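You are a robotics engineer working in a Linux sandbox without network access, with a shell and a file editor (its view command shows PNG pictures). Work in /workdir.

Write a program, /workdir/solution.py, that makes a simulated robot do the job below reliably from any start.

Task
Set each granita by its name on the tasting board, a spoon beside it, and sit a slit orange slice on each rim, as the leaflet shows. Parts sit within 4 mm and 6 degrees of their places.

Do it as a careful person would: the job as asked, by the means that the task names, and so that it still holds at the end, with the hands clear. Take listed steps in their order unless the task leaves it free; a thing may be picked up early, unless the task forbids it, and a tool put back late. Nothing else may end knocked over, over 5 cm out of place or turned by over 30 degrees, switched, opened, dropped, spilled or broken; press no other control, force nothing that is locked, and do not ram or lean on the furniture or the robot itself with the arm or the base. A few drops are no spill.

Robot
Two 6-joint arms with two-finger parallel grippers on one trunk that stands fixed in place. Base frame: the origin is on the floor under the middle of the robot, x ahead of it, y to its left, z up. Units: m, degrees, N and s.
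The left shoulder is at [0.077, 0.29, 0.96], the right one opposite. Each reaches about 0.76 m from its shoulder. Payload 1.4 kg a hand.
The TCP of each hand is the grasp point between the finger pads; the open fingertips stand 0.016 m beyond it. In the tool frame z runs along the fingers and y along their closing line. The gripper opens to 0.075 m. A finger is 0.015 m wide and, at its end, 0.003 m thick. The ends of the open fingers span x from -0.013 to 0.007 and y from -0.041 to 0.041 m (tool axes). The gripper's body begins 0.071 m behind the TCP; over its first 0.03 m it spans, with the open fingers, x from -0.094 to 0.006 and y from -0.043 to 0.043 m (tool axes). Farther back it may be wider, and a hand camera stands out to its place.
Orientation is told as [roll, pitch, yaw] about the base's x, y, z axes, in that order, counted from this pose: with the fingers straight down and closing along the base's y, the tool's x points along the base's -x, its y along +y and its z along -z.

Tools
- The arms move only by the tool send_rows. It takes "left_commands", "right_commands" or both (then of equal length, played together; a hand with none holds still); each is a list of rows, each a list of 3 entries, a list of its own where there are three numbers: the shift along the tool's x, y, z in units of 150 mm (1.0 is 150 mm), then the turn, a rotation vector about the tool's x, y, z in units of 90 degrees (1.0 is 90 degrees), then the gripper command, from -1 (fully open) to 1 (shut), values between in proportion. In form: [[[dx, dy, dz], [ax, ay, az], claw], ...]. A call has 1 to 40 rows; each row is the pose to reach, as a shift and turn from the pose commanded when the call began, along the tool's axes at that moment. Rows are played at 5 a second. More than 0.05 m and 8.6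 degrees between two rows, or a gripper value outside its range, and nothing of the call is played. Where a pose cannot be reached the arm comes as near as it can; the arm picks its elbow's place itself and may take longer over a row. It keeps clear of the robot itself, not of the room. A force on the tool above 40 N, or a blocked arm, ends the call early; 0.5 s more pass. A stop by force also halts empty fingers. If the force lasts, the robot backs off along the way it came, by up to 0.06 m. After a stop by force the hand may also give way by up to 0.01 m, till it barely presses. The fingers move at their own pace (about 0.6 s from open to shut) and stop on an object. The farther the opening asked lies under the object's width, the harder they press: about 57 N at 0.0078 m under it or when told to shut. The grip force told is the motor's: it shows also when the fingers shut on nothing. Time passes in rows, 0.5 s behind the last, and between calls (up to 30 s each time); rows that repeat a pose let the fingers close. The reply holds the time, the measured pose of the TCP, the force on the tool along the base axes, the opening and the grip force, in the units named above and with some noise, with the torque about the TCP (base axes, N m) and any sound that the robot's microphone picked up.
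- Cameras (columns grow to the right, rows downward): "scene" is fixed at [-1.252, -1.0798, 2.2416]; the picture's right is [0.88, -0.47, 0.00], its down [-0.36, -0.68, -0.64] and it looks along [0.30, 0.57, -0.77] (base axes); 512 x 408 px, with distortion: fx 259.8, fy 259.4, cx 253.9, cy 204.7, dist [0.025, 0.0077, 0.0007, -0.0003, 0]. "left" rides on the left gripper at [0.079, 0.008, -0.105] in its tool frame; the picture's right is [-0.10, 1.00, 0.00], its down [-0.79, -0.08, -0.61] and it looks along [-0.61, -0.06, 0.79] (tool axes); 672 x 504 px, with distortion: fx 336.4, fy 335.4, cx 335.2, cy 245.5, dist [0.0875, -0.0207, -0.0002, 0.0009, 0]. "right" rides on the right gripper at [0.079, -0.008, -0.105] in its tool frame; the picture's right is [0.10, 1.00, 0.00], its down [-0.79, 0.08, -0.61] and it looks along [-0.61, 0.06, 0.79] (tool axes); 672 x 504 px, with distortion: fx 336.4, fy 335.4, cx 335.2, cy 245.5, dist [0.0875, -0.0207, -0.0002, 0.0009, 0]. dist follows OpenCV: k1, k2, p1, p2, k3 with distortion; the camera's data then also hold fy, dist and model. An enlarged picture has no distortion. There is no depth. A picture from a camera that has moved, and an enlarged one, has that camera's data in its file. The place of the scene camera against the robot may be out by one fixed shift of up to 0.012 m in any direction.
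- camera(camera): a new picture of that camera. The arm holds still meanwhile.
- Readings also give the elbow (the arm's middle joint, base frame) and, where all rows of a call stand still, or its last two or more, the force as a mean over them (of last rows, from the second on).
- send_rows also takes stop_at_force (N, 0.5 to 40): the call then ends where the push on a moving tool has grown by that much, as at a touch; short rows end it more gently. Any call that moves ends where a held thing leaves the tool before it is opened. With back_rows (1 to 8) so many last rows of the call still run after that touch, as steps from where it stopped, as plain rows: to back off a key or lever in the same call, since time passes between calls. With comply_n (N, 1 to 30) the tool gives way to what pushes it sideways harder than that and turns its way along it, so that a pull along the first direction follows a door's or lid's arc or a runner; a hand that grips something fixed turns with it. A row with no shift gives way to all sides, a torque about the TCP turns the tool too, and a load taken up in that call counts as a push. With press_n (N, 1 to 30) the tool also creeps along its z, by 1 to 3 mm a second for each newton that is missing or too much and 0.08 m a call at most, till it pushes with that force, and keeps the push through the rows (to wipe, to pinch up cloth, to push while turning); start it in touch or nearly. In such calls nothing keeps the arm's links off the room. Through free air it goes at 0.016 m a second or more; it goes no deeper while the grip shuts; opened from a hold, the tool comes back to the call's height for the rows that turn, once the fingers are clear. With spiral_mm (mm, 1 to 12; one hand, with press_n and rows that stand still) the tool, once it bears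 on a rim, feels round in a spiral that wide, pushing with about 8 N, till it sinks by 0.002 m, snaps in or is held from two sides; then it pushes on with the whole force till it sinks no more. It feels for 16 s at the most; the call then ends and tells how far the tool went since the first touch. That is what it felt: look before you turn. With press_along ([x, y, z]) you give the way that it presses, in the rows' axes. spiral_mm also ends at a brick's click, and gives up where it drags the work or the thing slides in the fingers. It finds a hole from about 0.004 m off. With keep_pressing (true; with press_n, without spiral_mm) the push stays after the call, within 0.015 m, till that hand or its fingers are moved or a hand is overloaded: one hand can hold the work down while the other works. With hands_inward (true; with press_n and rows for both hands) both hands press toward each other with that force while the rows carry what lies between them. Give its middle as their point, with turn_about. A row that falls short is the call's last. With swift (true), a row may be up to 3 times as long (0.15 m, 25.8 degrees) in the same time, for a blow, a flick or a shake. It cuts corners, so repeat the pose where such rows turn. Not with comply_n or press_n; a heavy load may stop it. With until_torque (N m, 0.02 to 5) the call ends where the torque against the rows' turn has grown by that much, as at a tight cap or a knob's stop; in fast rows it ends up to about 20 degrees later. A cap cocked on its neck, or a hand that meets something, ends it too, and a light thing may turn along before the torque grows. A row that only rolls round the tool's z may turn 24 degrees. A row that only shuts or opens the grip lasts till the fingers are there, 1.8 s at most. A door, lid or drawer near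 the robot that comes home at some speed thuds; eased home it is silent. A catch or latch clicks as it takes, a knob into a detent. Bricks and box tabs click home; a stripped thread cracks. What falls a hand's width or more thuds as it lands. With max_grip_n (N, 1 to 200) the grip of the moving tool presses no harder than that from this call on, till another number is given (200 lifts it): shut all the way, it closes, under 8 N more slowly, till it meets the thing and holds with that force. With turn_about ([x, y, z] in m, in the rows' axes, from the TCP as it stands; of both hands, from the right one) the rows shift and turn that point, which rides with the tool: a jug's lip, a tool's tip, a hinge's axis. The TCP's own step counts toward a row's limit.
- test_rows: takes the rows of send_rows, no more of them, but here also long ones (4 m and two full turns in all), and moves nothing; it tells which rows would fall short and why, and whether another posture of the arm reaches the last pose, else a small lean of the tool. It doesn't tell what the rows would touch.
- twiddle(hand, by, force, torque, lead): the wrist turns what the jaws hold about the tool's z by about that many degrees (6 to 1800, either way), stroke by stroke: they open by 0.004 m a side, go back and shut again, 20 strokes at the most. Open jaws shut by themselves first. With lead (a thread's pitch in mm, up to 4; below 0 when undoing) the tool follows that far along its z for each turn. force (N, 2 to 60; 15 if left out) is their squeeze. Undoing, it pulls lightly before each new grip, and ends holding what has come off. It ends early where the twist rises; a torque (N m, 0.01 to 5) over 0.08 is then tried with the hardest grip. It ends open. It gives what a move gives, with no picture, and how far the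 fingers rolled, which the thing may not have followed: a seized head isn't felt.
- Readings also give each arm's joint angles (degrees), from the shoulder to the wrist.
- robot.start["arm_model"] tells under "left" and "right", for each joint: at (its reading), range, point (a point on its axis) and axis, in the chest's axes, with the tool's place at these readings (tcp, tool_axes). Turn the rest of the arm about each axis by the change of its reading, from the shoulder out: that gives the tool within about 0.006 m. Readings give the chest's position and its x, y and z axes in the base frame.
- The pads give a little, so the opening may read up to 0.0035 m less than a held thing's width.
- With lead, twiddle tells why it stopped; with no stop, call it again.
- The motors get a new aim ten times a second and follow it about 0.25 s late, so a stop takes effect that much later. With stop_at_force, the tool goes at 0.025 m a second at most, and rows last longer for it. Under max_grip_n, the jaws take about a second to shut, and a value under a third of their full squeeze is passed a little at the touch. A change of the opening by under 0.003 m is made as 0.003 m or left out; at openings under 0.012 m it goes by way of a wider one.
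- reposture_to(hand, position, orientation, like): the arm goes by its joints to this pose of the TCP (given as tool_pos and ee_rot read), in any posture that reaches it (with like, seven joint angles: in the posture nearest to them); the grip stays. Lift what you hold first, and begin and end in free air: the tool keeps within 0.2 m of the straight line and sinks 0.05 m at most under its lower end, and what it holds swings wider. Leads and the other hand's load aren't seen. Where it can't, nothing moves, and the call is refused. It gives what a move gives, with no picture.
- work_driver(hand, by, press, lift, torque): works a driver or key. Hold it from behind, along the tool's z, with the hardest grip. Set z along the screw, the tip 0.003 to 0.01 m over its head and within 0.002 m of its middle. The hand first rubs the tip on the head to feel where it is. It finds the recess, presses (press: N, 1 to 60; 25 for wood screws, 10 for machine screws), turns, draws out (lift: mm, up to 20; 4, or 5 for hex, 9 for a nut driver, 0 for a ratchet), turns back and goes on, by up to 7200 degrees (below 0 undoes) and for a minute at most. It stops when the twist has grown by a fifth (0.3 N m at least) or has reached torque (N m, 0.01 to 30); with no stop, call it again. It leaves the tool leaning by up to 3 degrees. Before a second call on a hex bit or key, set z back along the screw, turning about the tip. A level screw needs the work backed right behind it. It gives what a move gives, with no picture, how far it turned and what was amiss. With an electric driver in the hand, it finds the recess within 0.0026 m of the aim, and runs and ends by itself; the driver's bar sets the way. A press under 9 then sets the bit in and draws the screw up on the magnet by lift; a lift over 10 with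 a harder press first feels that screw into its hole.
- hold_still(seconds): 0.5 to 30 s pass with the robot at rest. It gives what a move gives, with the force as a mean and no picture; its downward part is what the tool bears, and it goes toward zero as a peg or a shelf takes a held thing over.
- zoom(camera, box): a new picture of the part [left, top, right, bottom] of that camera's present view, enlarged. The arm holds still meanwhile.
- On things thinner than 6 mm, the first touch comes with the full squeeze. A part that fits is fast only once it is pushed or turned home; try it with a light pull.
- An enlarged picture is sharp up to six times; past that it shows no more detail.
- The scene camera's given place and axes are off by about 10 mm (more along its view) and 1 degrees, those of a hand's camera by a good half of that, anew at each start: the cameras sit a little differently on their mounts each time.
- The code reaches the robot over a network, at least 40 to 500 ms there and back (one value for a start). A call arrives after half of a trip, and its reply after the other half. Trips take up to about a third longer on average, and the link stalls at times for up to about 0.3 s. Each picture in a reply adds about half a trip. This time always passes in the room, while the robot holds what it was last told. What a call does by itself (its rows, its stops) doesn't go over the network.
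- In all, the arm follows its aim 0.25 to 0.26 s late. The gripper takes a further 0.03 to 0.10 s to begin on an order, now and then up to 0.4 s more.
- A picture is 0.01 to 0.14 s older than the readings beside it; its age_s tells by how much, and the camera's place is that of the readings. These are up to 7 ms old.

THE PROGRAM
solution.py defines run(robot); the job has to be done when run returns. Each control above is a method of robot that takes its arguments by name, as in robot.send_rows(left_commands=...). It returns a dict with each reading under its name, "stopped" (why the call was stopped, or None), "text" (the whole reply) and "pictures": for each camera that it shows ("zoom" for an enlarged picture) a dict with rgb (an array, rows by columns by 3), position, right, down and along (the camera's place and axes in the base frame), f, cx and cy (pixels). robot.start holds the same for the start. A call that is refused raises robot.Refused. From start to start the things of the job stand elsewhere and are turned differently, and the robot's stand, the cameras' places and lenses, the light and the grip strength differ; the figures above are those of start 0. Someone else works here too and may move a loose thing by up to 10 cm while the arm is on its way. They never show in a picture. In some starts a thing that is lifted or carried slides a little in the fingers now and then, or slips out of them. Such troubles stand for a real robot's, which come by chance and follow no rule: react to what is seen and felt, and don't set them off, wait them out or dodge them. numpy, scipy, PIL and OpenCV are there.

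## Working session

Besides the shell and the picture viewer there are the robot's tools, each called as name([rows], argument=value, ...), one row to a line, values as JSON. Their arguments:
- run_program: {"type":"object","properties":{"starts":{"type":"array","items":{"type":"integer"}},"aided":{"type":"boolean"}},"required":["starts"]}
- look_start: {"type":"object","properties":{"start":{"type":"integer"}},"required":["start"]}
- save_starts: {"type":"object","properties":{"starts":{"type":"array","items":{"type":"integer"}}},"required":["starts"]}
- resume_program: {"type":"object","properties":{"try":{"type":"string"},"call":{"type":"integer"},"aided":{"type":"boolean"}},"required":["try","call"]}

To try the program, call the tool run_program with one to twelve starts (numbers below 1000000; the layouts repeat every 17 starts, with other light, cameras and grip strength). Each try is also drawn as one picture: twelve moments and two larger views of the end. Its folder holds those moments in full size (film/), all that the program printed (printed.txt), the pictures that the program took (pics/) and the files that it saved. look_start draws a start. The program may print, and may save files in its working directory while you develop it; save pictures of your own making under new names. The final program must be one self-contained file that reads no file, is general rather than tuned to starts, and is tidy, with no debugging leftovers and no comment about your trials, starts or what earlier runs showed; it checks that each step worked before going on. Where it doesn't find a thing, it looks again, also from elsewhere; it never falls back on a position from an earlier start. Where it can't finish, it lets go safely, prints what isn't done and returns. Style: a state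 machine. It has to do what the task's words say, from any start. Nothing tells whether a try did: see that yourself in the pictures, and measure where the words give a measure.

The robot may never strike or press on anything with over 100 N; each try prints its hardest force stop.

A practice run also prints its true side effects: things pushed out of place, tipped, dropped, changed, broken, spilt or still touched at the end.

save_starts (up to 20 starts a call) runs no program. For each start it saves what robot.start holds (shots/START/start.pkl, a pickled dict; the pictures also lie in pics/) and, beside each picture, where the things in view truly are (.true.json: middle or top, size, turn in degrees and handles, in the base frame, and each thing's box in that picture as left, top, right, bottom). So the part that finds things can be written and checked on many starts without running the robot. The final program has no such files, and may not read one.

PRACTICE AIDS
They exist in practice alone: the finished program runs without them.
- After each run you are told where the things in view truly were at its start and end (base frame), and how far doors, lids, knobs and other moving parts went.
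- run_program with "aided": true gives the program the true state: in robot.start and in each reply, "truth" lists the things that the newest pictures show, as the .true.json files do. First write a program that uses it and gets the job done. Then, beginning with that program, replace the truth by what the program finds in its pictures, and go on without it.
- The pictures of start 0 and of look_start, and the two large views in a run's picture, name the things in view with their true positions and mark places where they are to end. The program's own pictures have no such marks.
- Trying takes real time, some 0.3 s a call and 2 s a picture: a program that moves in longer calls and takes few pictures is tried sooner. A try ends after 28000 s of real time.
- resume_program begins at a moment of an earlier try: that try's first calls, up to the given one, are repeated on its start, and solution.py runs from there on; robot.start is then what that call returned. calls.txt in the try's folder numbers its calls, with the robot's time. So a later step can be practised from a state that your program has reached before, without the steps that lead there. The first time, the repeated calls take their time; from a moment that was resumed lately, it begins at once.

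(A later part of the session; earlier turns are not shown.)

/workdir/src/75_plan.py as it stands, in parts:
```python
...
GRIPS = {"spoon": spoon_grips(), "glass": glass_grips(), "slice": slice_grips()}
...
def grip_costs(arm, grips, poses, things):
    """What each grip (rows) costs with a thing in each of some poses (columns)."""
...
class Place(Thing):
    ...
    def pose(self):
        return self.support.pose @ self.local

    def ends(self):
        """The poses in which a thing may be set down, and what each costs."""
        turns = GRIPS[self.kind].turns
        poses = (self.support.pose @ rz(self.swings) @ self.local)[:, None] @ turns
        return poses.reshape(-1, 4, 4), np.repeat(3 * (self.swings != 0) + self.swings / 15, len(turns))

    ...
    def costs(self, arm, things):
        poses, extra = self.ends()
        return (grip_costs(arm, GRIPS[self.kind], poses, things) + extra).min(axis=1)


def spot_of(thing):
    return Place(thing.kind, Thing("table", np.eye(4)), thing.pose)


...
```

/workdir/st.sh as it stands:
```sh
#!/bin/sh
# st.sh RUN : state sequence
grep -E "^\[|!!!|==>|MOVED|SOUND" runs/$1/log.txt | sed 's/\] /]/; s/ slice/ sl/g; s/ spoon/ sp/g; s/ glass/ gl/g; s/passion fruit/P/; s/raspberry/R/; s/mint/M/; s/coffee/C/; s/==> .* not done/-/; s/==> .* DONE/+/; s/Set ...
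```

```bash
cd /workdir && cat dev/fake.py | head -150; time python3 dev/fake.py 1
```

```text
# kinematic stand-in: dry-runs planning and routes on the layouts
exec(open('dev/lib.py').read())
LAY=pickle.load(open('dev/layouts.pkl','rb'))
class Fake:
    class Refused(Exception): pass
    def __init__(s,st):
        s.start=pickle.load(open(f'shots/{st}/start.pkl','rb')); s.q={h:Arm(s,h).read for h in SIDE}; s.c={}; s.n=0; s.rows=0; s.p=0; s.w={h:.075 for h in SIDE}
    def rep(s):
        r={'stopped':None};s.n+=1
        for h,q in s.q.items():
            T=forward(h,q);g=SIDE[h]
            r[h+'_joint angles']=[-g*q[0],q[1],0,q[2],q[3],90+g*q[4],g*q[5]];r[h+'_tool_pos']=T[:3,3];r[h+'_ee_rot']=Rotation.from_matrix((T@DOWN)[:3,:3]).as_euler('xyz',degrees=True);r[h+'_gripper_width']=max(.003,s.w[h]);r[h+'_finger_force']=5
        return r
    def reposture_to(s,hand,position,orientation,like):
        s.q[hand]=inverse(hand,move(position)@rz(orientation[2])@ry(orientation[1])@rx(orientation[0])@DOWN);s.c[hand]=s.q[hand].copy();return s.rep()
    def send_rows(s,left_commands=None,right_commands=None,**k):
        h='left' if left_commands else 'right';rows=left_commands or right_commands;T=forward(h,s.c[h]);last=np.eye(4);s.rows+=len(rows)
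        assert len(rows)<=40
        for r in rows:
            v=twist(np.r_[np.array(r[0])*150,np.array(r[1])*90]);d=gap(last,v);assert np.linalg.norm(d[:3])<50 and np.linalg.norm(d[3:])<8.6,d;last=v
            s.c[h]=inverse(h,T@v);a=s.arms[h];c=s.c[h]-(a.aim_for(s.q[h],0)-a.sag-s.q[h]);s.q[h]=np.clip(s.q[h],c-FRICTION,c+FRICTION);s.w[h]=(1-r[2])*.0375
        return s.rep()
def pic(s,box=None): s.robot.p+=1; return s.robot.start['pictures'][s.hand]
Arm.picture=pic
locate=lambda shape,guess,views,*a,**k:(guess,Fit(0,0,.9,.9))
read_names=lambda b,v:list(FLAVOURS)
fit_mount=flavour_at=lambda a,v:None
calibrate=lambda a,v,b:(b,v)
spot_board=lambda v:T[0].pose
def ident(s,v): s.things=T[1:]; [s.look_round(r.middle()) for r in s.every('rest')]
Cell.identify=ident
_tr=Cell.travel
def tr(s,arm,q,room=22,but=None,**k):
    t=time.time(); _tr(s,arm,q,room,but,**k)
    if time.time()-t>3: O.append('slow%.0f'%(time.time()-t))
Cell.travel=tr
_f=Cell.face
def face(s,*a,**k):
    r=_f(s,*a,**k)
    if not r: O.append('noview')
    return r
Cell.face=face
_put=Job.put
def put(s): O.append(s.thing.kind[:2]+(str(s.places.index(s.place)//3) if s.place in s.places else 'b')+s.arm.hand[0]+('%d'%round(bearing(-carry(inv(s.place.support.pose),s.end[:3,3]))) if s.thing.kind=='slice' else '')+'/%d'%np.degrees(np.arccos(-s.arm.tool()[2,2]))); return _put(s)
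Job.put=put
_sl=Hands.slide
def sl(s,arm,g,p,sw): O.append('>%s%d'%(arm.hand[0],round(np.degrees(np.arccos(-p[2,2]))))); _sl(s,arm,g,p,sw)
_pw=Cell.post_watch
def pw(s,point,axis,el):
    r=_pw(s,point,axis,el); a=s.arm.partner; d=(a.tool()@a.mount)[:3,3]-point; O.append('[%.0f,%.0f,%.2f]'%(abs(wrap(2*(bearing(d)-bearing(axis))))/2,np.degrees(np.arcsin(unit(d)[2])),np.linalg.norm(d)) if r else '[NONE]'); return r
Cell.post_watch=pw
Hands.slide=sl
_tu=Job.turn
def tu(s): O.append('TURN'); return _tu(s)
Job.turn=tu
PATIENCE=3
for st in map(int,sys.argv[1:]):
    t0=time.time();T=[Thing(*t) for t in LAY[st]];O=[];r=Fake(st);j=Job(r);r.arms={a.hand:a for a in j.arms};j.run()
    print(st,*O,'calls',r.n,'rows',r.rows,'pics',r.p,'%.0fs'%(time.time()-t0),flush=True)
The tasting board is set.
1 noview sp0l/41 sp3r/12 sp1r/0 sp2r/0 gl0r/34 gl2r/35 slow3 gl3l/59 gl1l/65 sl2r0/23 [1,29,0.36] sl0l60/63 [1,29,0.36] TURN >l60 sl1r0/27 [1,29,0.36] sl3r0/23 [1,29,0.36] calls 455 rows 4607 pics 182 68s
real	1m9.021s
user	1m7.270s
sys	0m0.789s
```

```bash
cd /workdir && cat src/70_space.py src/80_cell.py
```

```text
# ---------------------------------------------------------------- free space

# A solid is (low corner, high corner) in mm: a box if these are x, y, z, a ring or disc if they are radius, z.
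SOLIDS = {
    "spoon": [((-59, -5, 0), (-25, 5, 6)), ((-25, -3, 3), (22, 3, 8.5)), ((22, -12.3, 0), (59, 12.3, 8))],
    "glass": [((35.4, 70), (37.8, 86)), ((-9, 37), (36.3, 69)), ((-9, 69), (25, 78)), ((-9, 78), (20, 90)),
              ((-9, 78), (18.5, 96)), ((-9, 78), (16, 102)), ((-9, 78), (11, 107)), ((-9, 0), (8, 40)), ((-9, 0), (28, 4))],
    "slice": [((-9, -1.5), (16, 1.5))],
    "garnish": [((-9, -7), (20, 7))],
    "rail": [((-75, -22, 0), (75, 22, 4)), ((-70, -1, 0), (70, 1, 34))],
    "rest": [((-85, -52, 0), (85, 52, 5)), ((-80, 28, 0), (80, 51, 14)), ((-80, -51, 0), (80, -41, 14))],
    "board": [((-245, -75, -18), (245, 75, -4)), ((-245, 63, -4), (245, 75, 0)), ((-245, -75, -4), (245, -63, 0))]
    + [((-243.5 + k * PITCH, -75, -4), (min(245, -156.5 + k * PITCH), 75, 0)) for k in range(5)],
    "backdrop": [((-260, 110 + z / 5, z), (260, 300, z + 70)) for z in range(-20, 200, 70)] + [((-900, 300, 0), (900, 900, 900))],
    "robot": [((-120, -435, 0), (172, 435, 867)), ((-120, -80, 0), (60, 80, 1700)),
              ((0, 245, 0), (115, 355, 1000)), ((0, -355, 0), (115, -245, 1000))],
    "hand": [((-30, -15, -15), (7, 15, 15)), ((-75, -35, -62), (7, 35, -15)), ((-100, -56, -104), (12, 56, -60)),
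             ((-94, -50, -216), (6, 50, -104)), ((0, -26, -148), (102, 26, -96))],
    "forearm": [((-295, -50, -110), (50, 50, 50))],
    "upper arm": [((-55, -50, -290), (55, 50, 50))],
}
SKYLINE = TABLE + 0.125   # nothing that stands on the table is taller


@functools.cache
def hull(kind):
    """Points on a kind of thing that span its solids."""
    return np.vstack([np.array(list(itertools.product(*zip(low, high)))) * MM if len(low) == 3 else
                      np.vstack([circle(high[0], z, 14)[:, 0] for z in (low[1], high[1])]) for low, high in SOLIDS[kind]])


def distance(points, things, floor=TABLE):
    """Distance in mm from each point to the table or the nearest of the things."""
    flat = points.reshape(-1, 3)
    least = (flat[:, 2] - floor) / MM
    for thing in things:
        size = np.linalg.norm(hull(thing.kind), axis=1).max()
        near = np.flatnonzero(np.sum((flat - thing.pose[:3, 3]) ** 2, axis=1) < (size + 0.075) ** 2)
        local = carry(inv(thing.pose), flat[near]) / MM
        if len(SOLIDS[thing.kind][0][0]) == 2:
            local = np.c_[np.hypot(local[:, 0], local[:, 1]), local[:, 2]]
        for low, high in SOLIDS[thing.kind] * bool(len(near)):
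            out = np.maximum(low - local, local - high)
            least[near] = np.minimum(least[near], np.linalg.norm(np.maximum(out, 0), axis=1) + np.minimum(out.max(axis=1), 0))
    return least.reshape(points.shape[:-1])


def hand_balls(width):
    """Balls (x, y, z, radius in mm) that cover the hand, with more room the farther from the fingertips."""
    balls = []
    for z in (12.5, 8, 2, -5, -13, -23, -35, -48, -63):
        r = np.interp(-z, [-14, 0, 13, 32, 63], [1.4, 2.5, 3.7, 7.5, 13])
        for x in np.linspace(FINGER_FACE - r, FINGER_FACE - END_WIDTH + 0.9 * (z - FINGER_END) + r, 4 + (z < 0)):
            balls += [(x, side * (width / MM / 2 + r), z, r + max(0, -z - 13) * 0.08) for side in (1, -1)]
    balls += [(x, y, -82, 22) for x in (-10, -44, -78) for y in (-34, 0, 34)]
    balls += [(-44, 0, -120, 40), (-44, 0, -166, 50), (76, 0, -122, 26), (42, 0, -130, 14), (12, 0, -130, 14)]
    return np.array(balls)


def clearance(arm, q, width, things, load=None):
    """Least room in mm that hand, arm and load (points in tool axes) have in each posture."""
    balls = hand_balls(width)
    if load is not None:
        balls = np.vstack([balls, np.c_[load / MM, np.zeros(len(load))]])
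    elbow, end = (link[:, None, :3, 3] for link in links(arm.hand, q)[:2])
    forearm = elbow + (end - elbow) * np.linspace(0, 1, 4)[:, None]
    points = np.concatenate([carry(arm.tool(q), balls[:, :3] * MM), forearm], axis=1)
    return (distance(points, things) - np.r_[balls[:, 3], 55, 45, 45, 50]).min(axis=1)


def limbs(arm):
    """An arm as things that are in the other's way."""
    elbow, end, _, tool = links(arm.hand, arm.joints())
    return [Thing("upper arm", elbow), Thing("forearm", end), Thing("hand", tool)]


def line_of_sight(arm, q, point, things, beyond):
    """Least room in mm round the camera's line to a point, from so far off that point."""
    eyes = (arm.tool(q) @ arm.mount)[:, :3, 3]
    return distance(np.linspace(point + beyond * unit(eyes - point), eyes, 22), things, 0).min(axis=0)


def strain(arm, q):
    """How awkward postures are: near the joints' ends, nearly stretched or with the wrist twisted."""
    spare = arm.spare(q)
    cost = np.sum(np.maximum(0, 1 - spare / [15, 15, 25, 14, 18, 14]) ** 2 * [3, 3, 8, 3, 3, 3], axis=-1)
    cost += np.sum((q[..., 4:] / 150) ** 2, axis=-1)
    return np.where(spare.min(axis=-1) > 1.5, cost + 3 * np.maximum(0, 4 - spare.min(axis=-1)), np.inf)


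def unsteadiness(arm, q):
    """Strain for fine work, which suffers well before the elbow is straight."""
    return strain(arm, q) + np.maximum(0, 60 - q[..., 2]) ** 2 / 160


def stations(arm, q, level):
    """Postures that are raised from a given one or drawn back toward the shoulder."""
    T = arm.tool(q)
    back = rz(bearing(shoulder(arm.hand) - T[:3, 3]))
    offsets = [(pull + rise / 4, aside, rise) for rise in (0, 15, 35, 80, 130)
               for pull, aside in ((-4, 0), (60, 0), (120, 0), (180, 0), (90, 60), (90, -60))]
    others = arm.solve(move(carry(back, np.array(offsets[1:]) * MM)) @ T)
    others = np.vstack([others] + [q - [0, lift, -0.5 * lift, 0.3 * lift, 0, 0] for lift in (12, 25) if not level])
    return others[strain(arm, others) < 12]


def route(arm, goal, things, room, load=None, level=False):
    """Postures that lead to a goal posture with so much room if it can be had; level keeps a load upright.

    A load is carried low, round things rather than over them. An empty hand keeps over the skyline where it can.
    """
    def leg(a, b):
        steps = int(np.linalg.norm((a - b) * levers) / 12) + 2
        return arm.line(arm.tool(a), arm.tool(b)) if level else np.linspace(a, b, steps)[1:]

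    def margins(q):
        return np.c_[arm.spare(q).min(axis=1), arm.tool(q)[:, 2, 3] / MM, clearance(arm, q, arm.width, things, load)]

    def tolls(q):
        """What postures cost for their want of margin, which near the way's ends need only grow."""
        away = np.linalg.norm((arm.tool(q)[:, None] - arm.tool(ends))[..., :3, 3:], axis=2) / MM
        enough, have = (at_ends + away * [0, 0.5, 0.15]).min(axis=1) - 1.5, margins(q)
        spare, height, free = np.where(have < enough, have, np.inf).T
        return np.select([(spare < 2) | (free < room / 3), free < room / 2, free < room, (height < SKYLINE / MM) & (load is None)],
                         [np.inf, 20000, 5000, 1500])

    levers, ends = [10, 9, 6, 4, 3, 2], np.array([arm.joints(), goal])
    at_ends, direct = margins(ends), leg(*ends)
    nodes = np.vstack([ends] + [stations(arm, q, level) for q in (*ends, direct[len(direct) // 2])])
    rise = np.clip(margins(nodes)[:, 1] - at_ends[:, 1].min(), 0, 80) * (load is not None)
    lengths = np.linalg.norm((nodes[:, None] - nodes) * levers, axis=2) * (1 + np.add.outer(rise, rise) / 50) + 40
    costs, checked = lengths + np.maximum.outer(*[tolls(nodes)] * 2), {}
    while True:
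        remaining, onward = csgraph.dijkstra(costs.T, indices=1, return_predecessors=True)
        if np.isinf(remaining[0]):
            raise Setback(f"the {arm.hand} arm has no free way")
        way, hop = [], (0, onward[0])
        while hop in checked:
            way, hop = way + [checked[hop]], (hop[1], onward[hop[1]])
        if hop[0] == 1:
            return np.vstack(way)
        knots = checked[hop] = leg(*nodes[list(hop)])
        smooth = np.abs(np.diff([nodes[hop[0]], *knots], axis=0)).max() < 25
        costs[hop] = lengths[hop] + tolls(knots).max() if smooth else np.inf


def viewpoint(arm, at, things, reach=0.26, elevation=60, heading=None, roll=None, floor=TABLE, room=24, squints=(0,)):
    """The posture for seeing a point clear of the fingers that is nearest to the wishes given, or None.

    Several headings may be given, if they serve equally well. Squints put the point to the picture's side.
    """
    headings, elevations, rolls, scales, squints = combinations(
        range(-165, 166, 15), range(15, 91, 7), range(-110, 111, 22), (0.85, 1, 1.2, 1.5, 1.9), squints)
    tools = (move(at) @ rz(headings) @ ry(elevations - 90) @ rz(rolls) @ shift(0, 0, reach * scales)
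             @ rx(squints) @ ry(17) @ DOWN @ move(-arm.mount[:3, 3]))
    q = arm.solve(tools)
    cost = np.abs(elevations - elevation) / 10 + 6 * np.abs(np.log(scales)) + np.abs(q - arm.joints()).max(axis=1) / 120
    cost += (np.abs(q[:, 4]) + np.abs(squints)) / 100 + (np.abs(rolls) / 100 if roll is None else np.abs(rolls - roll) / 15)
    cost += 2 * strain(arm, q) + (0 if heading is None else np.abs(wrap(headings[:, None] - heading)).min(axis=1) / 15)
    order = np.argsort(cost)[:min(600, np.isfinite(cost).sum())]
    for k in range(0, len(order), 50):
        batch = q[order[k:k + 50]]
        balls = hand_balls(arm.width) * MM
        lowest = (carry(arm.tool(batch), balls[:, :3])[..., 2] - balls[:, 3]).min(axis=1)
        free = (lowest > floor) & (clearance(arm, batch, arm.width, things) > room)
        free &= line_of_sight(arm, batch, at, things, 0.065) > 10
        if free.any():
            return batch[free][0]
    return None


# ---------------------------------------------------------------- looking round the table

# How far a thing may seem to be from where it is known to be, by what the arms' calibration leaves (mm, degrees).
STRAY = collections.defaultdict(lambda: np.repeat([2.5, 0.3], 3), spoon=np.repeat([1.6, 0.25], 3),
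                                board=np.repeat([3.5, 0.5], 3), slice=[0.1, 0.1, 1.6, 0.25, 0.25, 0.25])
# The share of its outline that is found if a thing is there, and the scores that make a find possible and sure.
MATCH = {"spoon": 0.5, "glass": 0.48, "slice": 0.42, "rail": 0.5, "rest": 0.5, "board": 0.55}
LIKELY = {"glass": (0.28, 0.4), "rail": (0.4, 0.53), "rest": (0.4, 0.5), "spoon": (0.33, 0.48), "slice": (0.3, 0.55)}
COUNT = {"glass": 4, "rail": 1, "rest": 1, "spoon": 4, "slice": 4}


class Cell:
    """The two arms and what is known of the table."""

    def __init__(self, robot):
        self.arms = [Arm(robot, hand) for hand in SIDE]
        self.arms[0].partner, self.arms[1].partner = self.arms[::-1]
        self.lenses = {arm: robot.start["pictures"][arm.hand] for arm in self.arms}
        self.board, self.things, self.arm = None, [], None
        self.chance = np.random.default_rng(0)

    def every(self, kind):
        return [thing for thing in self.things if thing.kind == kind]

    def lacks(self, kind):
        return len(self.every(kind)) < COUNT[kind]

    def perch(self, pose):
        """The rail or glass on which a slice in some pose hangs, or None."""
        return next((thing for thing in self.every("glass") + self.every("rail")
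                     if pose[2, 1] > 0.7 and distance(pose[:3, 3], [thing], 0) < 8), None)

    def obstacles(self, *but):
        fixed = [Thing("robot", np.eye(4)), self.board, Thing("backdrop", self.board.pose)]
        return fixed + [thing for thing in self.things if thing not in but]

    def nearer_arm(self, point):
        return min(self.arms, key=lambda arm: np.linalg.norm(point - shoulder(arm.hand)) - 0.04 * (arm is self.arm))

    def go(self, arm, q, room=22, but=None, **carrying):
        arm.sweep(route(arm, q, self.obstacles(but) + limbs(arm.partner), room, **carrying), 20 if carrying else 36)
        arm.trim = np.eye(4)

    def park(self, arm):
        if np.abs(arm.joints() - parked(arm)).max() > 5:
            self.go(arm, parked(arm))
        if arm.shaken:
            arm.reposture(parked(arm))

    def travel(self, arm, *goal, **carrying):
        """Make an arm the working one and take it to a posture, once the other one is out of the way."""
        self.park(arm.partner)
        self.arm = arm
        self.go(arm, *goal, **carrying)

    def look(self, points=None, arm=None):
        """A view from where a hand is, enlarged on some points if they are given."""
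        arm, box = arm or self.arm, None
        if points is not None:
            whole, rays = self.lenses[arm], carry(inv(arm.tool() @ arm.mount), points)
            size = np.array(whole["rgb"].shape[1::-1])
            uv = np.clip(lens(whole, rays), 0, size)
            half = size / 2 * max(1 / 6, whole["f"] * MM / rays[:, 2].mean() / 5.5, *(np.ptp(uv, axis=0) + 50) / size)
            if half[0] < 0.36 * size[0]:
                centre = np.clip((uv.min(axis=0) + uv.max(axis=0)) / 2, half, size - half)
                box = np.r_[centre - half, centre + half].astype(int).tolist()
        view = View(arm, arm.picture(box)).mask_robot()
        return view.mask([carry(self.arm.tool(), piece) for piece in hand_pieces(self.arm.width) if arm is not self.arm])

    def look_at(self, thing, *more, arm=None):
        """An enlarged view of a thing, without what stands in front of it."""
        view = self.look(np.vstack([carry(one.pose, hull(one.kind)) for one in (thing, *more)]), arm)
        eye, middle = view.camera()[:3, 3], thing.middle()
        return view.mask([carry(other.pose, hull(other.kind)) for other in self.every("glass") + self.every("slice")
                          if np.linalg.norm(other.middle() - eye) < np.linalg.norm(middle - eye)
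                          and distance(middle, [other], 0) > 15 and other not in more])

    def face(self, arm, point, *wishes, **limits):
        """Bring an arm's camera to bear on a point; False if it cannot."""
        q = viewpoint(arm, point, self.obstacles(), *wishes, **limits)
        if q is not None:
            self.travel(arm, q)
        return q is not None

    def post_watch(self, point, axis, elevation):
        """Have the idle arm look at a point along a level axis, well clear of the working one; False if it cannot."""
        headings = bearing(axis) + np.array([0, 180]) + self.chance.uniform(-10, 10)
        q = viewpoint(self.arm.partner, point, self.obstacles() + limbs(self.arm), 0.36, elevation, headings,
                      room=50, squints=(0, 25, -25))
        if q is not None:
            self.go(self.arm.partner, q, 35)
        return q is not None

    def anchor(self, thing, view):
        """Trim a view and its arm's pose by where the view shows a thing, if it shows enough of it."""
        if thing is self.board:
            view.mask([carry(glass.pose, hull("glass")) for glass in self.every("glass")])
        pose, fit = locate(EDGES[thing.kind], thing.pose, [view], STRAY[thing.kind])
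        if fit.match > MATCH[thing.kind] - 0.15 and fit.seen > 0.1:
            view.trim = view.arm.trim = thing.pose @ inv(pose) @ view.trim
        elif fit.seen > 0.22:
            raise Setback(f"the {thing.kind} is not where it was seen")

    def close_ups(self, arm, things, reach, sides):
        """Enlarged views of some things from those sides (elevation, heading) that the arm gets to.

        The views are trimmed by the glass or board that the first thing is on.
        """
        middle, perch = things[0].middle(), things[0].kind == "slice" and self.perch(things[0].pose)
        on_glass = perch in self.every("glass")
        for side in sides:
            if self.face(arm, middle, reach, *side):
                if not on_glass and (np.abs(carry(inv(self.board.pose), middle)) < BOARD_CORNERS[2] * MM + UP).all():
                    self.anchor(self.board, self.look())
                view = self.look_at(*things)
                if on_glass:
                    self.anchor(perch, view)
                yield view

    def inspect(self, thing, arm=None):
        """Measure a thing's pose from close by and two sides; False if it is not there."""
        arm, views = arm or self.nearer_arm(thing.middle()), []
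        ahead = bearing(thing.middle() - shoulder(arm.hand))
        angles = [(58, ahead + 22), (32, ahead - 22)] if thing.kind == "glass" else [(65, ahead + 30), (45, ahead - 30)]
        if thing.kind == "slice" and not lies_flat(thing):
            angles = [(high, ahead + wrap(2 * (bearing(thing.pose[:3, axis]) - ahead)) / 2) for high, axis in ((65, 0), (35, 2))]
        angles.append((self.chance.uniform(40, 70), ahead + self.chance.uniform(-45, 45)))
        for view in self.close_ups(arm, [thing], 0.23, angles):
            views.append(view)
            if len(views) > 1:
                pose, fit = locate_at_rest(thing, views)
                if fit.match > MATCH[thing.kind] and fit.seen > 0.3:
                    if thing.kind == "slice" and self.perch(pose) in self.every("rail"):
                        pose[2, 3] += np.clip(TABLE + on_rail(0)[2, 3] - pose[2, 3], -0.004, 0.004)
                    thing.pose, thing.flavour = pose, thing.flavour and (flavour_at(pose, views) or thing.flavour)
                    return True
        return False

    def find_board(self, lift):
        """Sweep the room with each hand's camera, then look at the board from many postures to calibrate."""
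        views = {arm: [] for arm in self.arms}
        for arm in self.arms:
            arm.reposture(parked(arm))
        for self.arm in self.arms:
            for swing in (20, -10, -35):
                self.arm.sweep(np.linspace(self.arm.joints(), [SIDE[self.arm.hand] * swing, 15, 66 - lift, 78, 0, 0], 8), 36)
                views[self.arm].append(self.look().mask_robot(14))
            self.arm.sweep(np.linspace(self.arm.joints(), parked(self.arm), 8), 36)
        sweeps = sum(views.values(), [])
        rough = spot_board(sweeps)
        if rough is None:
            raise Setback("the tasting board was not found")
        self.board = Thing("board", rough)
        for arm in self.arms:
            s, ahead = SIDE[arm.hand], bearing(rough[:3, 1])
            for x, y, reach, elevation, heading, roll in (
                    (30, 0, 0.42, 50, -20, 15), (140, 0, 0.3, 50, 0, 0), (140, -30, 0.32, 28, 5, 0),
                    (20, -20, 0.3, 35, -25, 0), (-60, -30, 0.32, 35, -20, 0), (60, -30, 0.3, 40, 15, -25),
                    (80, -90, 0.3, 70, None, -80), (80, -90, 0.3, 70, None, 80)):
                if self.face(arm, carry(rough, [-s * x * MM, y * MM, 0]), reach, elevation,
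                             None if heading is None else ahead + s * heading, s * roll, floor=SKYLINE + 0.015):
                    views[arm].append(self.look())
            fit_mount(arm, views[arm])
        close = [view for pair in itertools.zip_longest(*views.values()) for view in pair if view and view not in sweeps]
        self.board.pose, matched = calibrate(self.arms, close, rough)
        if any(sum(view.arm is arm for view in matched) < 5 for arm in self.arms):
            raise Setback("the arms could not be calibrated on the board")
        for arm in self.arms:
            arm.jaws(0.016)
        return matched

    def scan(self, jitter):
        """Views of the table round the board, shifted by up to jitter mm."""
        views = []
        for arm in sorted(self.arms, key=lambda arm: arm is not self.arm):
            for x, y in ((100, -20), (-150, -170), (0, -190), (200, -200), (380, -170), (460, -30), (380, 160)):
                dx, dy, de = self.chance.uniform(-jitter, jitter, 3)
                spot = carry(self.board.pose, [(dx - SIDE[arm.hand] * x) * MM, (y + dy) * MM, 0])
                if self.face(arm, spot, 0.32, 68 + de / 5, floor=SKYLINE + 0.015):
                    views.append(self.look())
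        return views

    def look_round(self, spot):
        """Views of one spot from three sides."""
        arm = self.nearer_arm(spot)
        ahead = bearing(spot - shoulder(arm.hand)) + self.chance.uniform(-10, 10)
        return [self.look() for turn, elevation in ((35, 58), (0, 75), (-35, 58))
                if self.face(arm, spot, 0.27, elevation, ahead + turn, floor=SKYLINE + 0.015)]

    def board_has_moved(self, views):
        """Check the board's pose in some views, and follow it if it has been moved."""
        def fitted(guess, spread):
            return locate(board_edges, guess, witnesses(views, guess[:3, 3]), spread)

        match = fitted(self.board.pose, STRAY["board"])[1].match
        rough = spot_board(views) if match < MATCH["board"] else None
        if rough is not None:
            pose, fit = fitted(rough, [5, 5, 0.01, 0.01, 0.01, 1])
            if fit.match > match and np.abs(gap(self.board.pose, pose) / STRAY["board"]).max() > 2:
                self.board.pose = pose
                return True
        return False

    def admit(self, finds):
        """Add finds to the things known while any of their kind is lacking; doubtful ones get a closer look."""
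        doubts = 0
        for score, thing in finds:
            possible, sure = LIKELY[thing.kind]
            known = self.every(thing.kind)
            if not self.lacks(thing.kind) or score < possible or doubts > 3:
                break
            if any(same(thing, other) for other in known) or thing.kind == "glass" and not thing.flavour:
                continue
            doubts += score < sure
            self.things.append(thing)
            if score < sure and (not self.inspect(thing) or any(same(thing, other) for other in known)):
                self.things.remove(thing)

    def identify(self, views):
        """Find whatever of the job's things is not known, in some views and in more of the spoon rest."""
        centre = carry(self.board.pose, [0, -0.2, 0])
        for kind, radius in (("glass", 0.75), ("rail", 0.45), ("rest", 0.45), ("spoon", 0.6)):
            for rest in self.every("rest") * (kind == "spoon" and self.lacks(kind)):
                views = views + self.look_round(rest.middle())
                self.admit(spoons_on(rest, views))
            if self.lacks(kind):
                self.admit(discover(kind, views, self.obstacles(), centre, radius))
        for support in self.every("rail") + self.every("glass"):
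            if self.lacks("slice"):
                self.admit(slices_on(support, views))
        if self.lacks("slice"):
            self.admit(discover_slices(views, self.obstacles()))


def parked(arm):
    return np.array([SIDE[arm.hand] * 30, -20, 100, 75, 0, 0])


def lies_flat(thing):
    return abs(thing.pose[2, 2]) > 0.7


def same(thing, other):
    return np.linalg.norm(thing.middle() - other.middle()) < 0.012 or bool(thing.flavour) and thing.flavour == other.flavour
```

```bash
cd /workdir && cat > dev/t7.py <<'E'
import sys
src=open('dev/fake.py').read()
pre,post=src.split("for st in map(int,sys.argv[1:]):")
exec(pre)
_nm=next_move
def next_move(arms,loose,places,berths,things,whim):
    if loose[0].kind=='slice':
        for k,p in enumerate(places):
            poses,extra=p.ends()
            for arm in arms:
                c=grip_costs(arm,GRIPS['slice'],poses,things)
                c0=c[:,:2].min(axis=1); c1=(c+extra)[:,2:].min(axis=1)
                best0=min((spot_of(t).costs(arm,[x for x in things if x is not t])+c0).min() for t in loose)
                best1=min((spot_of(t).costs(arm,[x for x in things if x is not t])+c1).min() for t in loose)
                print(len(places),k,arm.hand,'direct %.1f (%.1f) swing %.1f (%.1f)'%(best0,c0.min(),best1,c1.min()))
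    return _nm(arms,loose,places,berths,things,whim)
exec("for st in map(int,sys.argv[1:]):"+post)
E
python3 dev/t7.py 1; ./st.sh 022_start69 | tail -20
```

```text
4 0 left direct inf (inf) swing 9.5 (8.3)
4 0 right direct 6.3 (5.1) swing 9.3 (7.8)
4 1 left direct inf (inf) swing 8.6 (7.4)
4 1 right direct 1.5 (0.6) swing 5.7 (4.7)
4 2 left direct inf (inf) swing 8.2 (6.9)
4 2 right direct 1.5 (0.6) swing 5.6 (4.7)
4 3 left direct inf (inf) swing 8.2 (6.9)
4 3 right direct 1.5 (0.7) swing 5.6 (4.7)
3 0 left direct inf (inf) swing 9.5 (8.3)
3 0 right direct 6.3 (5.1) swing 9.3 (7.8)
3 1 left direct inf (inf) swing 8.6 (7.4)
3 1 right direct 1.5 (0.6) swing 5.7 (4.7)
3 2 left direct inf (inf) swing 8.2 (6.9)
3 2 right direct 1.5 (0.7) swing 5.6 (4.7)
2 0 left direct inf (inf) swing 8.6 (7.4)
2 0 right direct 1.5 (0.6) swing 5.7 (4.7)
2 1 left direct inf (inf) swing 8.2 (6.9)
2 1 right direct 1.5 (0.7) swing 5.6 (4.7)
1 0 left direct inf (inf) swing 8.2 (6.9)
1 0 right direct 1.5 (0.7) swing 5.6 (4.7)
The tasting board is set.
1 noview sp0l/41 sp3r/12 sp1r/0 sp2r/0 gl0r/34 gl2r/35 slow3 gl3l/59 gl1l/65 sl2r0/23 [1,29,0.36] sl0l60/63 [1,29,0.36] TURN >l60 sl1r0/27 [1,29,0.36] sl3r0/23 [1,29,0.36] calls 455 rows 4607 pics 182 71s
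[0]survey [56]take_stock MOVED C granita [-18. 54. 0.] [144]pick R sp Rt + [179]pick M sp Rt + [216]pick C sp Rt + [251]pick P sp L + [293]pick P gl Rt + [334]pick C gl L + [377]pick M gl Rt + [411]pick R gl L + [458]pick C sl Rt + [504]pick R sl Rt + [561]pick M sl Rt + [606]pick P sl Rt + [646]review sl [670]finish sl 
```

```bash
cd /workdir && python3 - <<'E'
s=open('dev/t7.py').read()
s=s.replace("        for k,p in enumerate(places):","        print([[round(float(spot_of(t).costs(arm,[x for x in things if x is not t]).min()),1) for arm in arms] for t in loose],[t.pose[:3,3].round(3).tolist() for t in loose])\n        for k,p in enumerate(places[:0]):")
open('dev/t8.py','w').write(s)
E
python3 dev/t8.py 1
```

```text
[[0.6, 6.0], [0.6, 0.9], [0.6, 0.9], [0.6, 0.9]] [[0.458, 0.037, 0.781], [0.427, 0.018, 0.781], [0.397, -0.002, 0.781], [0.366, -0.021, 0.781]]
[[0.6, 6.0], [0.6, 0.9], [0.6, 0.9]] [[0.458, 0.037, 0.781], [0.427, 0.018, 0.781], [0.366, -0.021, 0.781]]
[[0.6, 0.9], [0.6, 0.9]] [[0.427, 0.018, 0.781], [0.366, -0.021, 0.781]]
[[0.6, 0.9]] [[0.366, -0.021, 0.781]]
The tasting board is set.
1 noview sp0l/41 sp3r/12 sp1r/0 sp2r/0 gl0r/34 gl2r/35 slow3 gl3l/59 gl1l/65 sl2r0/23 [1,29,0.36] sl0l60/63 [1,29,0.36] TURN >l60 sl1r0/27 [1,29,0.36] sl3r0/23 [1,29,0.36] calls 455 rows 4607 pics 182 62s
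```

```bash
cd /workdir && cat src/10_kin.py src/20_arm.py
```

```text
import collections
import functools
import itertools

import cv2
import numpy as np
from scipy import linalg, ndimage, optimize
from scipy.sparse import csgraph
from scipy.spatial.transform import Rotation

MM = 0.001
UP = np.array([0.0, 0.0, 1.0])


class Setback(Exception):
    """A step did not work; the state machine looks again and retries."""


# ---------------------------------------------------------------- frames (one or an array of them)

def unit(v):
    v = np.asarray(v, float)
    return v / np.maximum(np.linalg.norm(v, axis=-1, keepdims=True), 1e-12)


def shift(x, y, z):
    T = np.zeros(np.broadcast(x, y, z).shape + (4, 4)) + np.eye(4)
    T[..., 0, 3], T[..., 1, 3], T[..., 2, 3] = x, y, z
    return T


def spin(i, j, degrees):
    a = np.radians(degrees)
    T = np.zeros(a.shape + (4, 4)) + np.eye(4)
    T[..., i, i] = T[..., j, j] = np.cos(a)
    T[..., j, i], T[..., i, j] = np.sin(a), -np.sin(a)
    return T


def rx(degrees):
    return spin(1, 2, degrees)


def ry(degrees):
    return spin(2, 0, degrees)


def rz(degrees):
    return spin(0, 1, degrees)


def move(v):
    return shift(*np.moveaxis(np.asarray(v, float), -1, 0))


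def inv(T):
    return np.linalg.inv(T)


def carry(T, points):
    """Points of a frame in its parent's axes; an array of frames carries a list of points each."""
    if T.ndim == 2:
        return np.asarray(points, float) @ T[:3, :3].T + T[:3, 3]
    return np.asarray(points, float) @ np.swapaxes(T[..., :3, :3], -1, -2) + T[..., None, :3, 3]


def twist(v):
    """Pose from a shift in mm and a rotation vector in degrees."""
    T = np.eye(4)
    T[:3, :3], T[:3, 3] = cv2.Rodrigues(np.radians(np.asarray(v[3:6], float)))[0], np.asarray(v[:3]) * MM
    return T


def turn_of(T):
    return Rotation.from_matrix(T[..., :3, :3]).as_rotvec(degrees=True)


def gap(A, B):
    """What leads from pose A to pose B, in base axes: mm and degrees."""
    return np.concatenate([(B[..., :3, 3] - A[..., :3, 3]) / MM, turn_of(B @ inv(A))], axis=-1)


def nudge(T, v):
    """A pose shifted, and turned about its own origin, in base axes; the reverse of gap."""
    return move(T[:3, 3]) @ twist(v) @ move(-T[:3, 3]) @ T


def swung(T, axis, degrees):
    """A pose turned about another frame's z."""
    return axis @ rz(degrees) @ inv(axis) @ T


def bearing(v):
    return np.degrees(np.arctan2(v[..., 1], v[..., 0]))


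def wrap(a):
    return (a + 180) % 360 - 180


def combinations(*ranges):
    return [axis.ravel().astype(float) for axis in np.meshgrid(*ranges, indexing="ij")]


# ---------------------------------------------------------------- kinematics

SIDE = {"left": 1.0, "right": -1.0}
DOWN = np.diag([-1.0, 1.0, -1.0, 1.0])
JOINT_LOW = np.array([-140, -88, 20, -88, -88, -118.0])
JOINT_HIGH = np.array([140, 118, 175, 88, 88, 118.0])
UPPER_ARM, FOREARM, WRIST = 0.264, np.array([0.245, 0, 0.06]), 0.074
HAND = np.array([0.044, 0, 0.1663])


def shoulder(hand):
    return np.array([0.06, 0.3 * SIDE[hand], 0.96])


def links(hand, q):
    """Frames at the elbow, the forearm's end, the wrist and the tool."""
    q = np.moveaxis(np.asarray(q, float), -1, 0)
    elbow = move(shoulder(hand)) @ rz(q[0]) @ shift(0.02, 0, 0) @ ry(q[1]) @ shift(0, 0, UPPER_ARM)
    end = elbow @ ry(q[2] - 90) @ shift(*FOREARM)
    wrist = end @ ry(q[3] - 90) @ shift(0, 0, -WRIST)
    return elbow, end, wrist, wrist @ rx(q[4]) @ rz(q[5]) @ DOWN @ shift(*HAND)


def forward(hand, q):
    return links(hand, q)[3]


def inverse(hand, T):
    """Elbow-up joint angles for tool poses; beyond its length the arm comes out straight."""
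    w = T[..., :3, 3] - T[..., :3, :3] @ HAND - shoulder(hand)
    swing = bearing(w)
    M = rz(-swing) @ T @ DOWN
    pitch = np.arctan2(M[..., 0, 2], M[..., 2, 2])
    out = np.hypot(w[..., 0], w[..., 1]) - 0.02 + WRIST * np.sin(pitch)
    high = w[..., 2] + WRIST * np.cos(pitch)
    fore = np.linalg.norm(FOREARM)
    bend = np.arccos(np.clip((out ** 2 + high ** 2 - UPPER_ARM ** 2 - fore ** 2) / (2 * UPPER_ARM * fore), -1, 1))
    lift = np.arctan2(out, high) - np.arctan2(fore * np.sin(bend), UPPER_ARM + fore * np.cos(bend))
    elbow = bend + np.arctan2(FOREARM[2], FOREARM[0])
    return wrap(np.degrees(np.stack([
        np.radians(swing), lift, elbow, pitch + np.pi - lift - elbow,
        np.arcsin(np.clip(-M[..., 1, 2], -1, 1)), np.arctan2(M[..., 1, 0], M[..., 1, 1])], axis=-1)))


def jacobian(hand, q, point):
    """Motion of a frame on the tool (mm, degrees) per degree of each joint."""
    return gap(forward(hand, q) @ point, forward(hand, q + 0.01 * np.eye(6)) @ point).T / 0.01


# ---------------------------------------------------------------- one arm

OPEN = 0.075
WORKING = np.array([0, 50, 60, 40, 0, 0.0])              # a posture in the middle of the work
FRICTION = np.array([0.6, 1.8, 1.2, 1.4, 1.35, 0.9])     # degrees that a moving joint trails its aim
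WIND_UP = np.array([0.43, 0.06, 0.06, 0.05, 0.15, 0.1])  # share of a motor's lag by which its gears wind up
GIVE = np.array([0.7, 0.7, 0.7, 5.7, 5.7, 5.7])          # degrees that a joint gives way per N m
JERK = np.array([0.1, 0.13, 0.16, 0.09, 0.09, 0.09])     # how unevenly a joint makes a small step


class Arm:
    """Moves a soft arm by joint angles, making up for friction, sag and reading errors."""

    def __init__(self, robot, hand):
        self.robot, self.hand, self.partner = robot, hand, None
        self.shaken = False          # whether a stop has left the commanded pose uncertain
        self.offset, self.gain, self.droop = np.zeros(6), np.zeros(6), 0.0
        self.wind_up, self.base = WIND_UP, np.eye(4)
        self.trim = np.eye(4)        # correction of the tool's pose that holds near the present posture
        self.friction = FRICTION.copy()
        self.sag = np.zeros(6)       # lead of the aim that is neither friction nor load
        self.way = np.zeros(6)       # direction in which each joint was last sent
        self.weight, self.load_at = 0.0, np.eye(4)
        self.opening = OPEN
        self.take(robot.start)
        self.aim = self.read.copy()
        self.told_mounts = [inv(forward(hand, self.read)) @ camera_pose(robot.start["pictures"][hand])]
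        self.mount = self.told_mounts[0]

    def take(self, reply):
        """Keep a reply's readings; the tool's pose sharpens the rounded joint angles."""
        s, a = SIDE[self.hand], reply[self.hand + "_joint angles"]
        self.read = np.array([-s * a[0], a[1], a[3], a[4], s * (a[5] - 90), s * a[6]])
        roll, pitch, yaw = reply[self.hand + "_ee_rot"]
        self.sharpen(move(reply[self.hand + "_tool_pos"]) @ rz(yaw) @ ry(pitch) @ rx(roll) @ DOWN, np.eye(4), 0.04)
        self.width, self.squeeze = reply[self.hand + "_gripper_width"], reply[self.hand + "_finger_force"]

    def sharpen(self, told, point, spread):
        weight = 1 / np.array([0.15, 0.15, 0.15, 0.06, 0.06, 0.06])
        J = jacobian(self.hand, self.read, point) * weight[:, None]
        miss = gap(forward(self.hand, self.read) @ point, told) * weight
        self.read = self.read + np.linalg.solve(J.T @ J + np.eye(6) / spread ** 2, J.T @ miss)

    def picture(self, box=None):
        """A picture, whole or enlarged; the camera pose that it tells brings the readings up to date."""
        if box is None:
            picture = self.robot.camera(camera=self.hand)["pictures"][self.hand]
        else:
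            picture = self.robot.zoom(camera=self.hand, box=box)["pictures"]["zoom"]
        told = camera_pose(picture)
        self.told_mounts.append(inv(forward(self.hand, self.read)) @ told)
        self.sharpen(told, np.median(self.told_mounts, axis=0), 0.15)
        return picture

    def lag(self):
        return np.clip(self.aim - self.read, -FRICTION, FRICTION)

    def error(self, q):
        """True joint angles less their readings, in a posture."""
        droop = self.droop * np.sin(np.radians(q[..., 1:4].sum(axis=-1, keepdims=True)))
        return self.offset + self.gain * np.sin(np.radians(q - WORKING)) + droop * [0, 0, 0, 1, 0, 0]

    def true_joints(self, read, lag):
        return read + self.error(read) - self.wind_up * lag

    def joints(self):
        return self.true_joints(self.read, self.lag())

    def tool(self, q=None):
        return self.trim @ self.base @ forward(self.hand, self.joints() if q is None else q)

    def solve(self, T):
        return inverse(self.hand, inv(self.trim @ self.base) @ T)

    def spare(self, q):
        """Degrees that each joint has left to its nearer end, by its true angle and by its reading."""
        read = q - self.error(q)
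        return np.minimum(np.minimum(q, read) - JOINT_LOW, JOINT_HIGH - np.maximum(q, read))

    def reposture(self, q):
        """Go through free air to a posture; afterwards the commanded pose is known."""
        s, aim = SIDE[self.hand], np.clip(q - self.error(q), JOINT_LOW + 1, JOINT_HIGH - 1)
        T = forward(self.hand, aim)
        like = np.array([-s * aim[0], aim[1], 0, aim[2], aim[3], 90 + s * aim[4], s * aim[5]])
        self.way, self.shaken = np.sign(aim - self.read), False
        self.finish(self.robot.reposture_to(
            hand=self.hand, position=T[:3, 3].tolist(), like=like.tolist(),
            orientation=Rotation.from_matrix((T @ DOWN)[:3, :3]).as_euler("xyz", degrees=True).tolist()), aim)

    def finish(self, reply, aim):
        """Note the end of a move. After a stop, both arms hold where they are."""
        self.take(reply)
        self.aim = aim
        if reply["stopped"]:
            for arm in (self, self.partner):
                arm.take(reply)
                arm.aim, arm.shaken = arm.read.copy(), True
            raise Setback(f"the {self.hand} arm was {reply['stopped']}")
        if self.astray():
            raise Setback(f"the {self.hand} arm did not get where it was sent")

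    def astray(self):
        return np.abs(self.aim - self.read).max() > 10

    def play(self, aims, openings=None, **options):
        """Send joint aims as rows, with steps split where a row would be too long."""
        openings = [self.opening] * len(aims) if openings is None else openings
        steps, last = [], self.aim
        for aim, opening in zip(np.clip(aims, JOINT_LOW + 0.5, JOINT_HIGH - 0.5), openings):
            d = gap(forward(self.hand, last), forward(self.hand, aim))
            n = int(max(np.linalg.norm(d[:3]) / 46, np.linalg.norm(d[3:]) / 7.6)) + 1
            steps += [(last + (aim - last) * k / n, opening) for k in range(1, n + 1)]
            last = aim
        while steps:
            base, rows = inv(forward(self.hand, self.aim)), []
            for aim, opening in steps[:40]:
                D = base @ forward(self.hand, aim)
                rows.append([(D[:3, 3] / 0.15).tolist(), (turn_of(D) / 90).tolist(),
                             float(np.clip(1 - 2 * opening / OPEN, -1, 1))])
                if np.linalg.norm(turn_of(D)) > 80:
                    break
            aim, self.opening = steps[len(rows) - 1]
            steps = steps[len(rows):]
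            self.finish(self.robot.send_rows(**{self.hand + "_commands": rows}, **options), aim)

    def aim_for(self, q, way):
        """The aim that holds a posture against sag and load, and leads it by so much of the friction."""
        lever = jacobian(self.hand, q, self.load_at)[2] * MM * np.degrees(1) if self.weight else 0
        leaning = [1, 0.65 + 0.5 * np.sin(np.radians(q[1])), 1, 1, 1, 1]
        return q - self.error(q) + self.sag + self.weight * lever * GIVE + way * self.friction * leaning

    def follow(self, path, learn=0.0, urge=0.0):
        """Run along true joint angles, one per row; learn is how far to trust the end for the next move."""
        path = np.vstack([self.joints(), path])
        busy = np.abs(path - path[0]).max(axis=0) > 0.04
        aims = []
        for before, q in zip(path, path[1:]):
            self.way = np.where(busy & (np.abs(q - before) > 0.003), np.sign(q - before), self.way)
            aims += [self.aim_for(before, 0.6 * self.way)] * (not aims)
            aims.append(self.aim_for(q, self.way * np.where(busy, 1 + urge, 0.6)))
        self.play(aims + aims[-1:])
        moved = busy & (np.abs(self.joints() - path[0]) > 0.05)
        extra = np.clip(self.aim - self.aim_for(self.joints(), self.way), -0.8, 0.8) * moved * learn
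        self.sag += 0.7 * extra
        self.friction = np.clip(self.friction + 0.3 * self.way * extra, 0.5 * FRICTION, 1.6 * FRICTION)
        return busy & ~moved

    def sweep(self, knots, speed=30.0, learn=0.3):
        """Pass through close-set postures at an even pace in mm a row, easing in and out."""
        knots = np.vstack([self.joints(), knots])
        tools = forward(self.hand, knots)
        steps = gap(tools[:-1], tools[1:])
        along = np.r_[0, np.cumsum(1e-6 + np.max([
            np.linalg.norm(steps[:, :3], axis=1), 5 * np.linalg.norm(steps[:, 3:], axis=1),
            7 * np.abs(np.diff(knots, axis=0)).max(axis=1)], axis=0))]
        n = int(along[-1] / speed + min(3, along[-1] / 4)) + 1
        pace = np.minimum(1, np.minimum(np.arange(1, n + 1) / 3, (np.arange(n, 0, -1) / 4) ** 1.5))
        at = np.cumsum(pace) / pace.sum() * along[-1]
        self.sag *= 0.5 + 0.5 * np.exp(-along[-1] / 200)
        self.follow(np.array([np.interp(at, along, j) for j in knots.T]).T, learn)

    def line(self, A, B):
        """Postures along the direct way between two tool poses, which curves round the shoulder."""
        axis = move(shoulder(self.hand))
        round_by = wrap(bearing((inv(axis) @ B)[:3, 3]) - bearing((inv(axis) @ A)[:3, 3]))
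        d, rest = gap(A, B), gap(A, swung(B, axis, -round_by))
        shares = np.linspace(0, 1, int(max(np.linalg.norm(d[:3]) / 10, np.linalg.norm(d[3:]) / 4)) + 2)[1:]
        return self.solve(swung(np.array([nudge(A, rest * share) for share in shares]), axis, round_by * shares))

    def glide(self, T, speed=8.0, learn=0.6):
        knots = self.line(self.tool(), T)
        if self.spare(knots[-1]).min() < -1:
            raise Setback(f"the way is beyond the {self.hand} arm's reach")
        self.sweep(knots, speed, learn)

    def settle(self, goal, within, point=np.eye(4), axes=np.eye(4), tries=7):
        """Nudge as few joints as will do until a frame on the tool is at its goal, within 2 degrees and mm along axes."""
        weight = linalg.block_diag(axes[:3, :3].T / np.c_[list(within)], np.eye(3) / 2)
        used = np.array(list(itertools.product((0, 1), repeat=6))[1:])
        urge = np.zeros(6)
        for _ in range(tries):
            q = self.joints()
            miss = weight @ gap(self.tool() @ point, goal)
            if np.abs(miss).max() < 1:
                break
            J = weight @ jacobian(self.hand, q, point)
            K = np.swapaxes(J * used[:, None], 1, 2)
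            steps = np.linalg.solve(K @ J * used[:, None] + 0.03 * np.eye(6), (K @ miss)[..., None])[..., 0]
            costs = np.sum((miss - steps @ J.T) ** 2, axis=1) + used @ (JERK * np.linalg.norm(J, axis=0)) ** 2
            barred = (self.spare(q + steps) < np.minimum(1.5, self.spare(q) - 0.05)).any(axis=1)
            step = steps[np.argmin(costs + 1e3 * (barred | (np.abs(steps).max(axis=1) < 0.06)))]
            urge = urge * (np.sign(step) == self.way)
            stuck = self.follow([q + 0.6 * step, q + step], 0.65, urge)
            urge = (urge + 0.1) * stuck

    def jaws(self, opening, rows=1):
        """Set the fingers' opening, in several rows to let go gently; the joints rest meanwhile."""
        self.play([self.aim_for(self.joints(), 0.4 * self.way)] * (rows + 1),
                  list(np.linspace(self.width, opening, rows + 1)[1:]) + [opening])

    def grip(self, force):
        self.play([self.aim_for(self.joints(), 0.4 * self.way)])
        self.play([self.aim] * 4, [0.0] * 4, max_grip_n=force)

    def holds(self):
        return self.opening == 0 and self.width > 0.0009 and self.squeeze > 0.8


def camera_pose(picture):
    U, _, V = np.linalg.svd(np.c_[picture["right"], picture["down"], picture["along"]])
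    T = move(picture["position"])
    T[:3, :3] = U @ V
    return T
```

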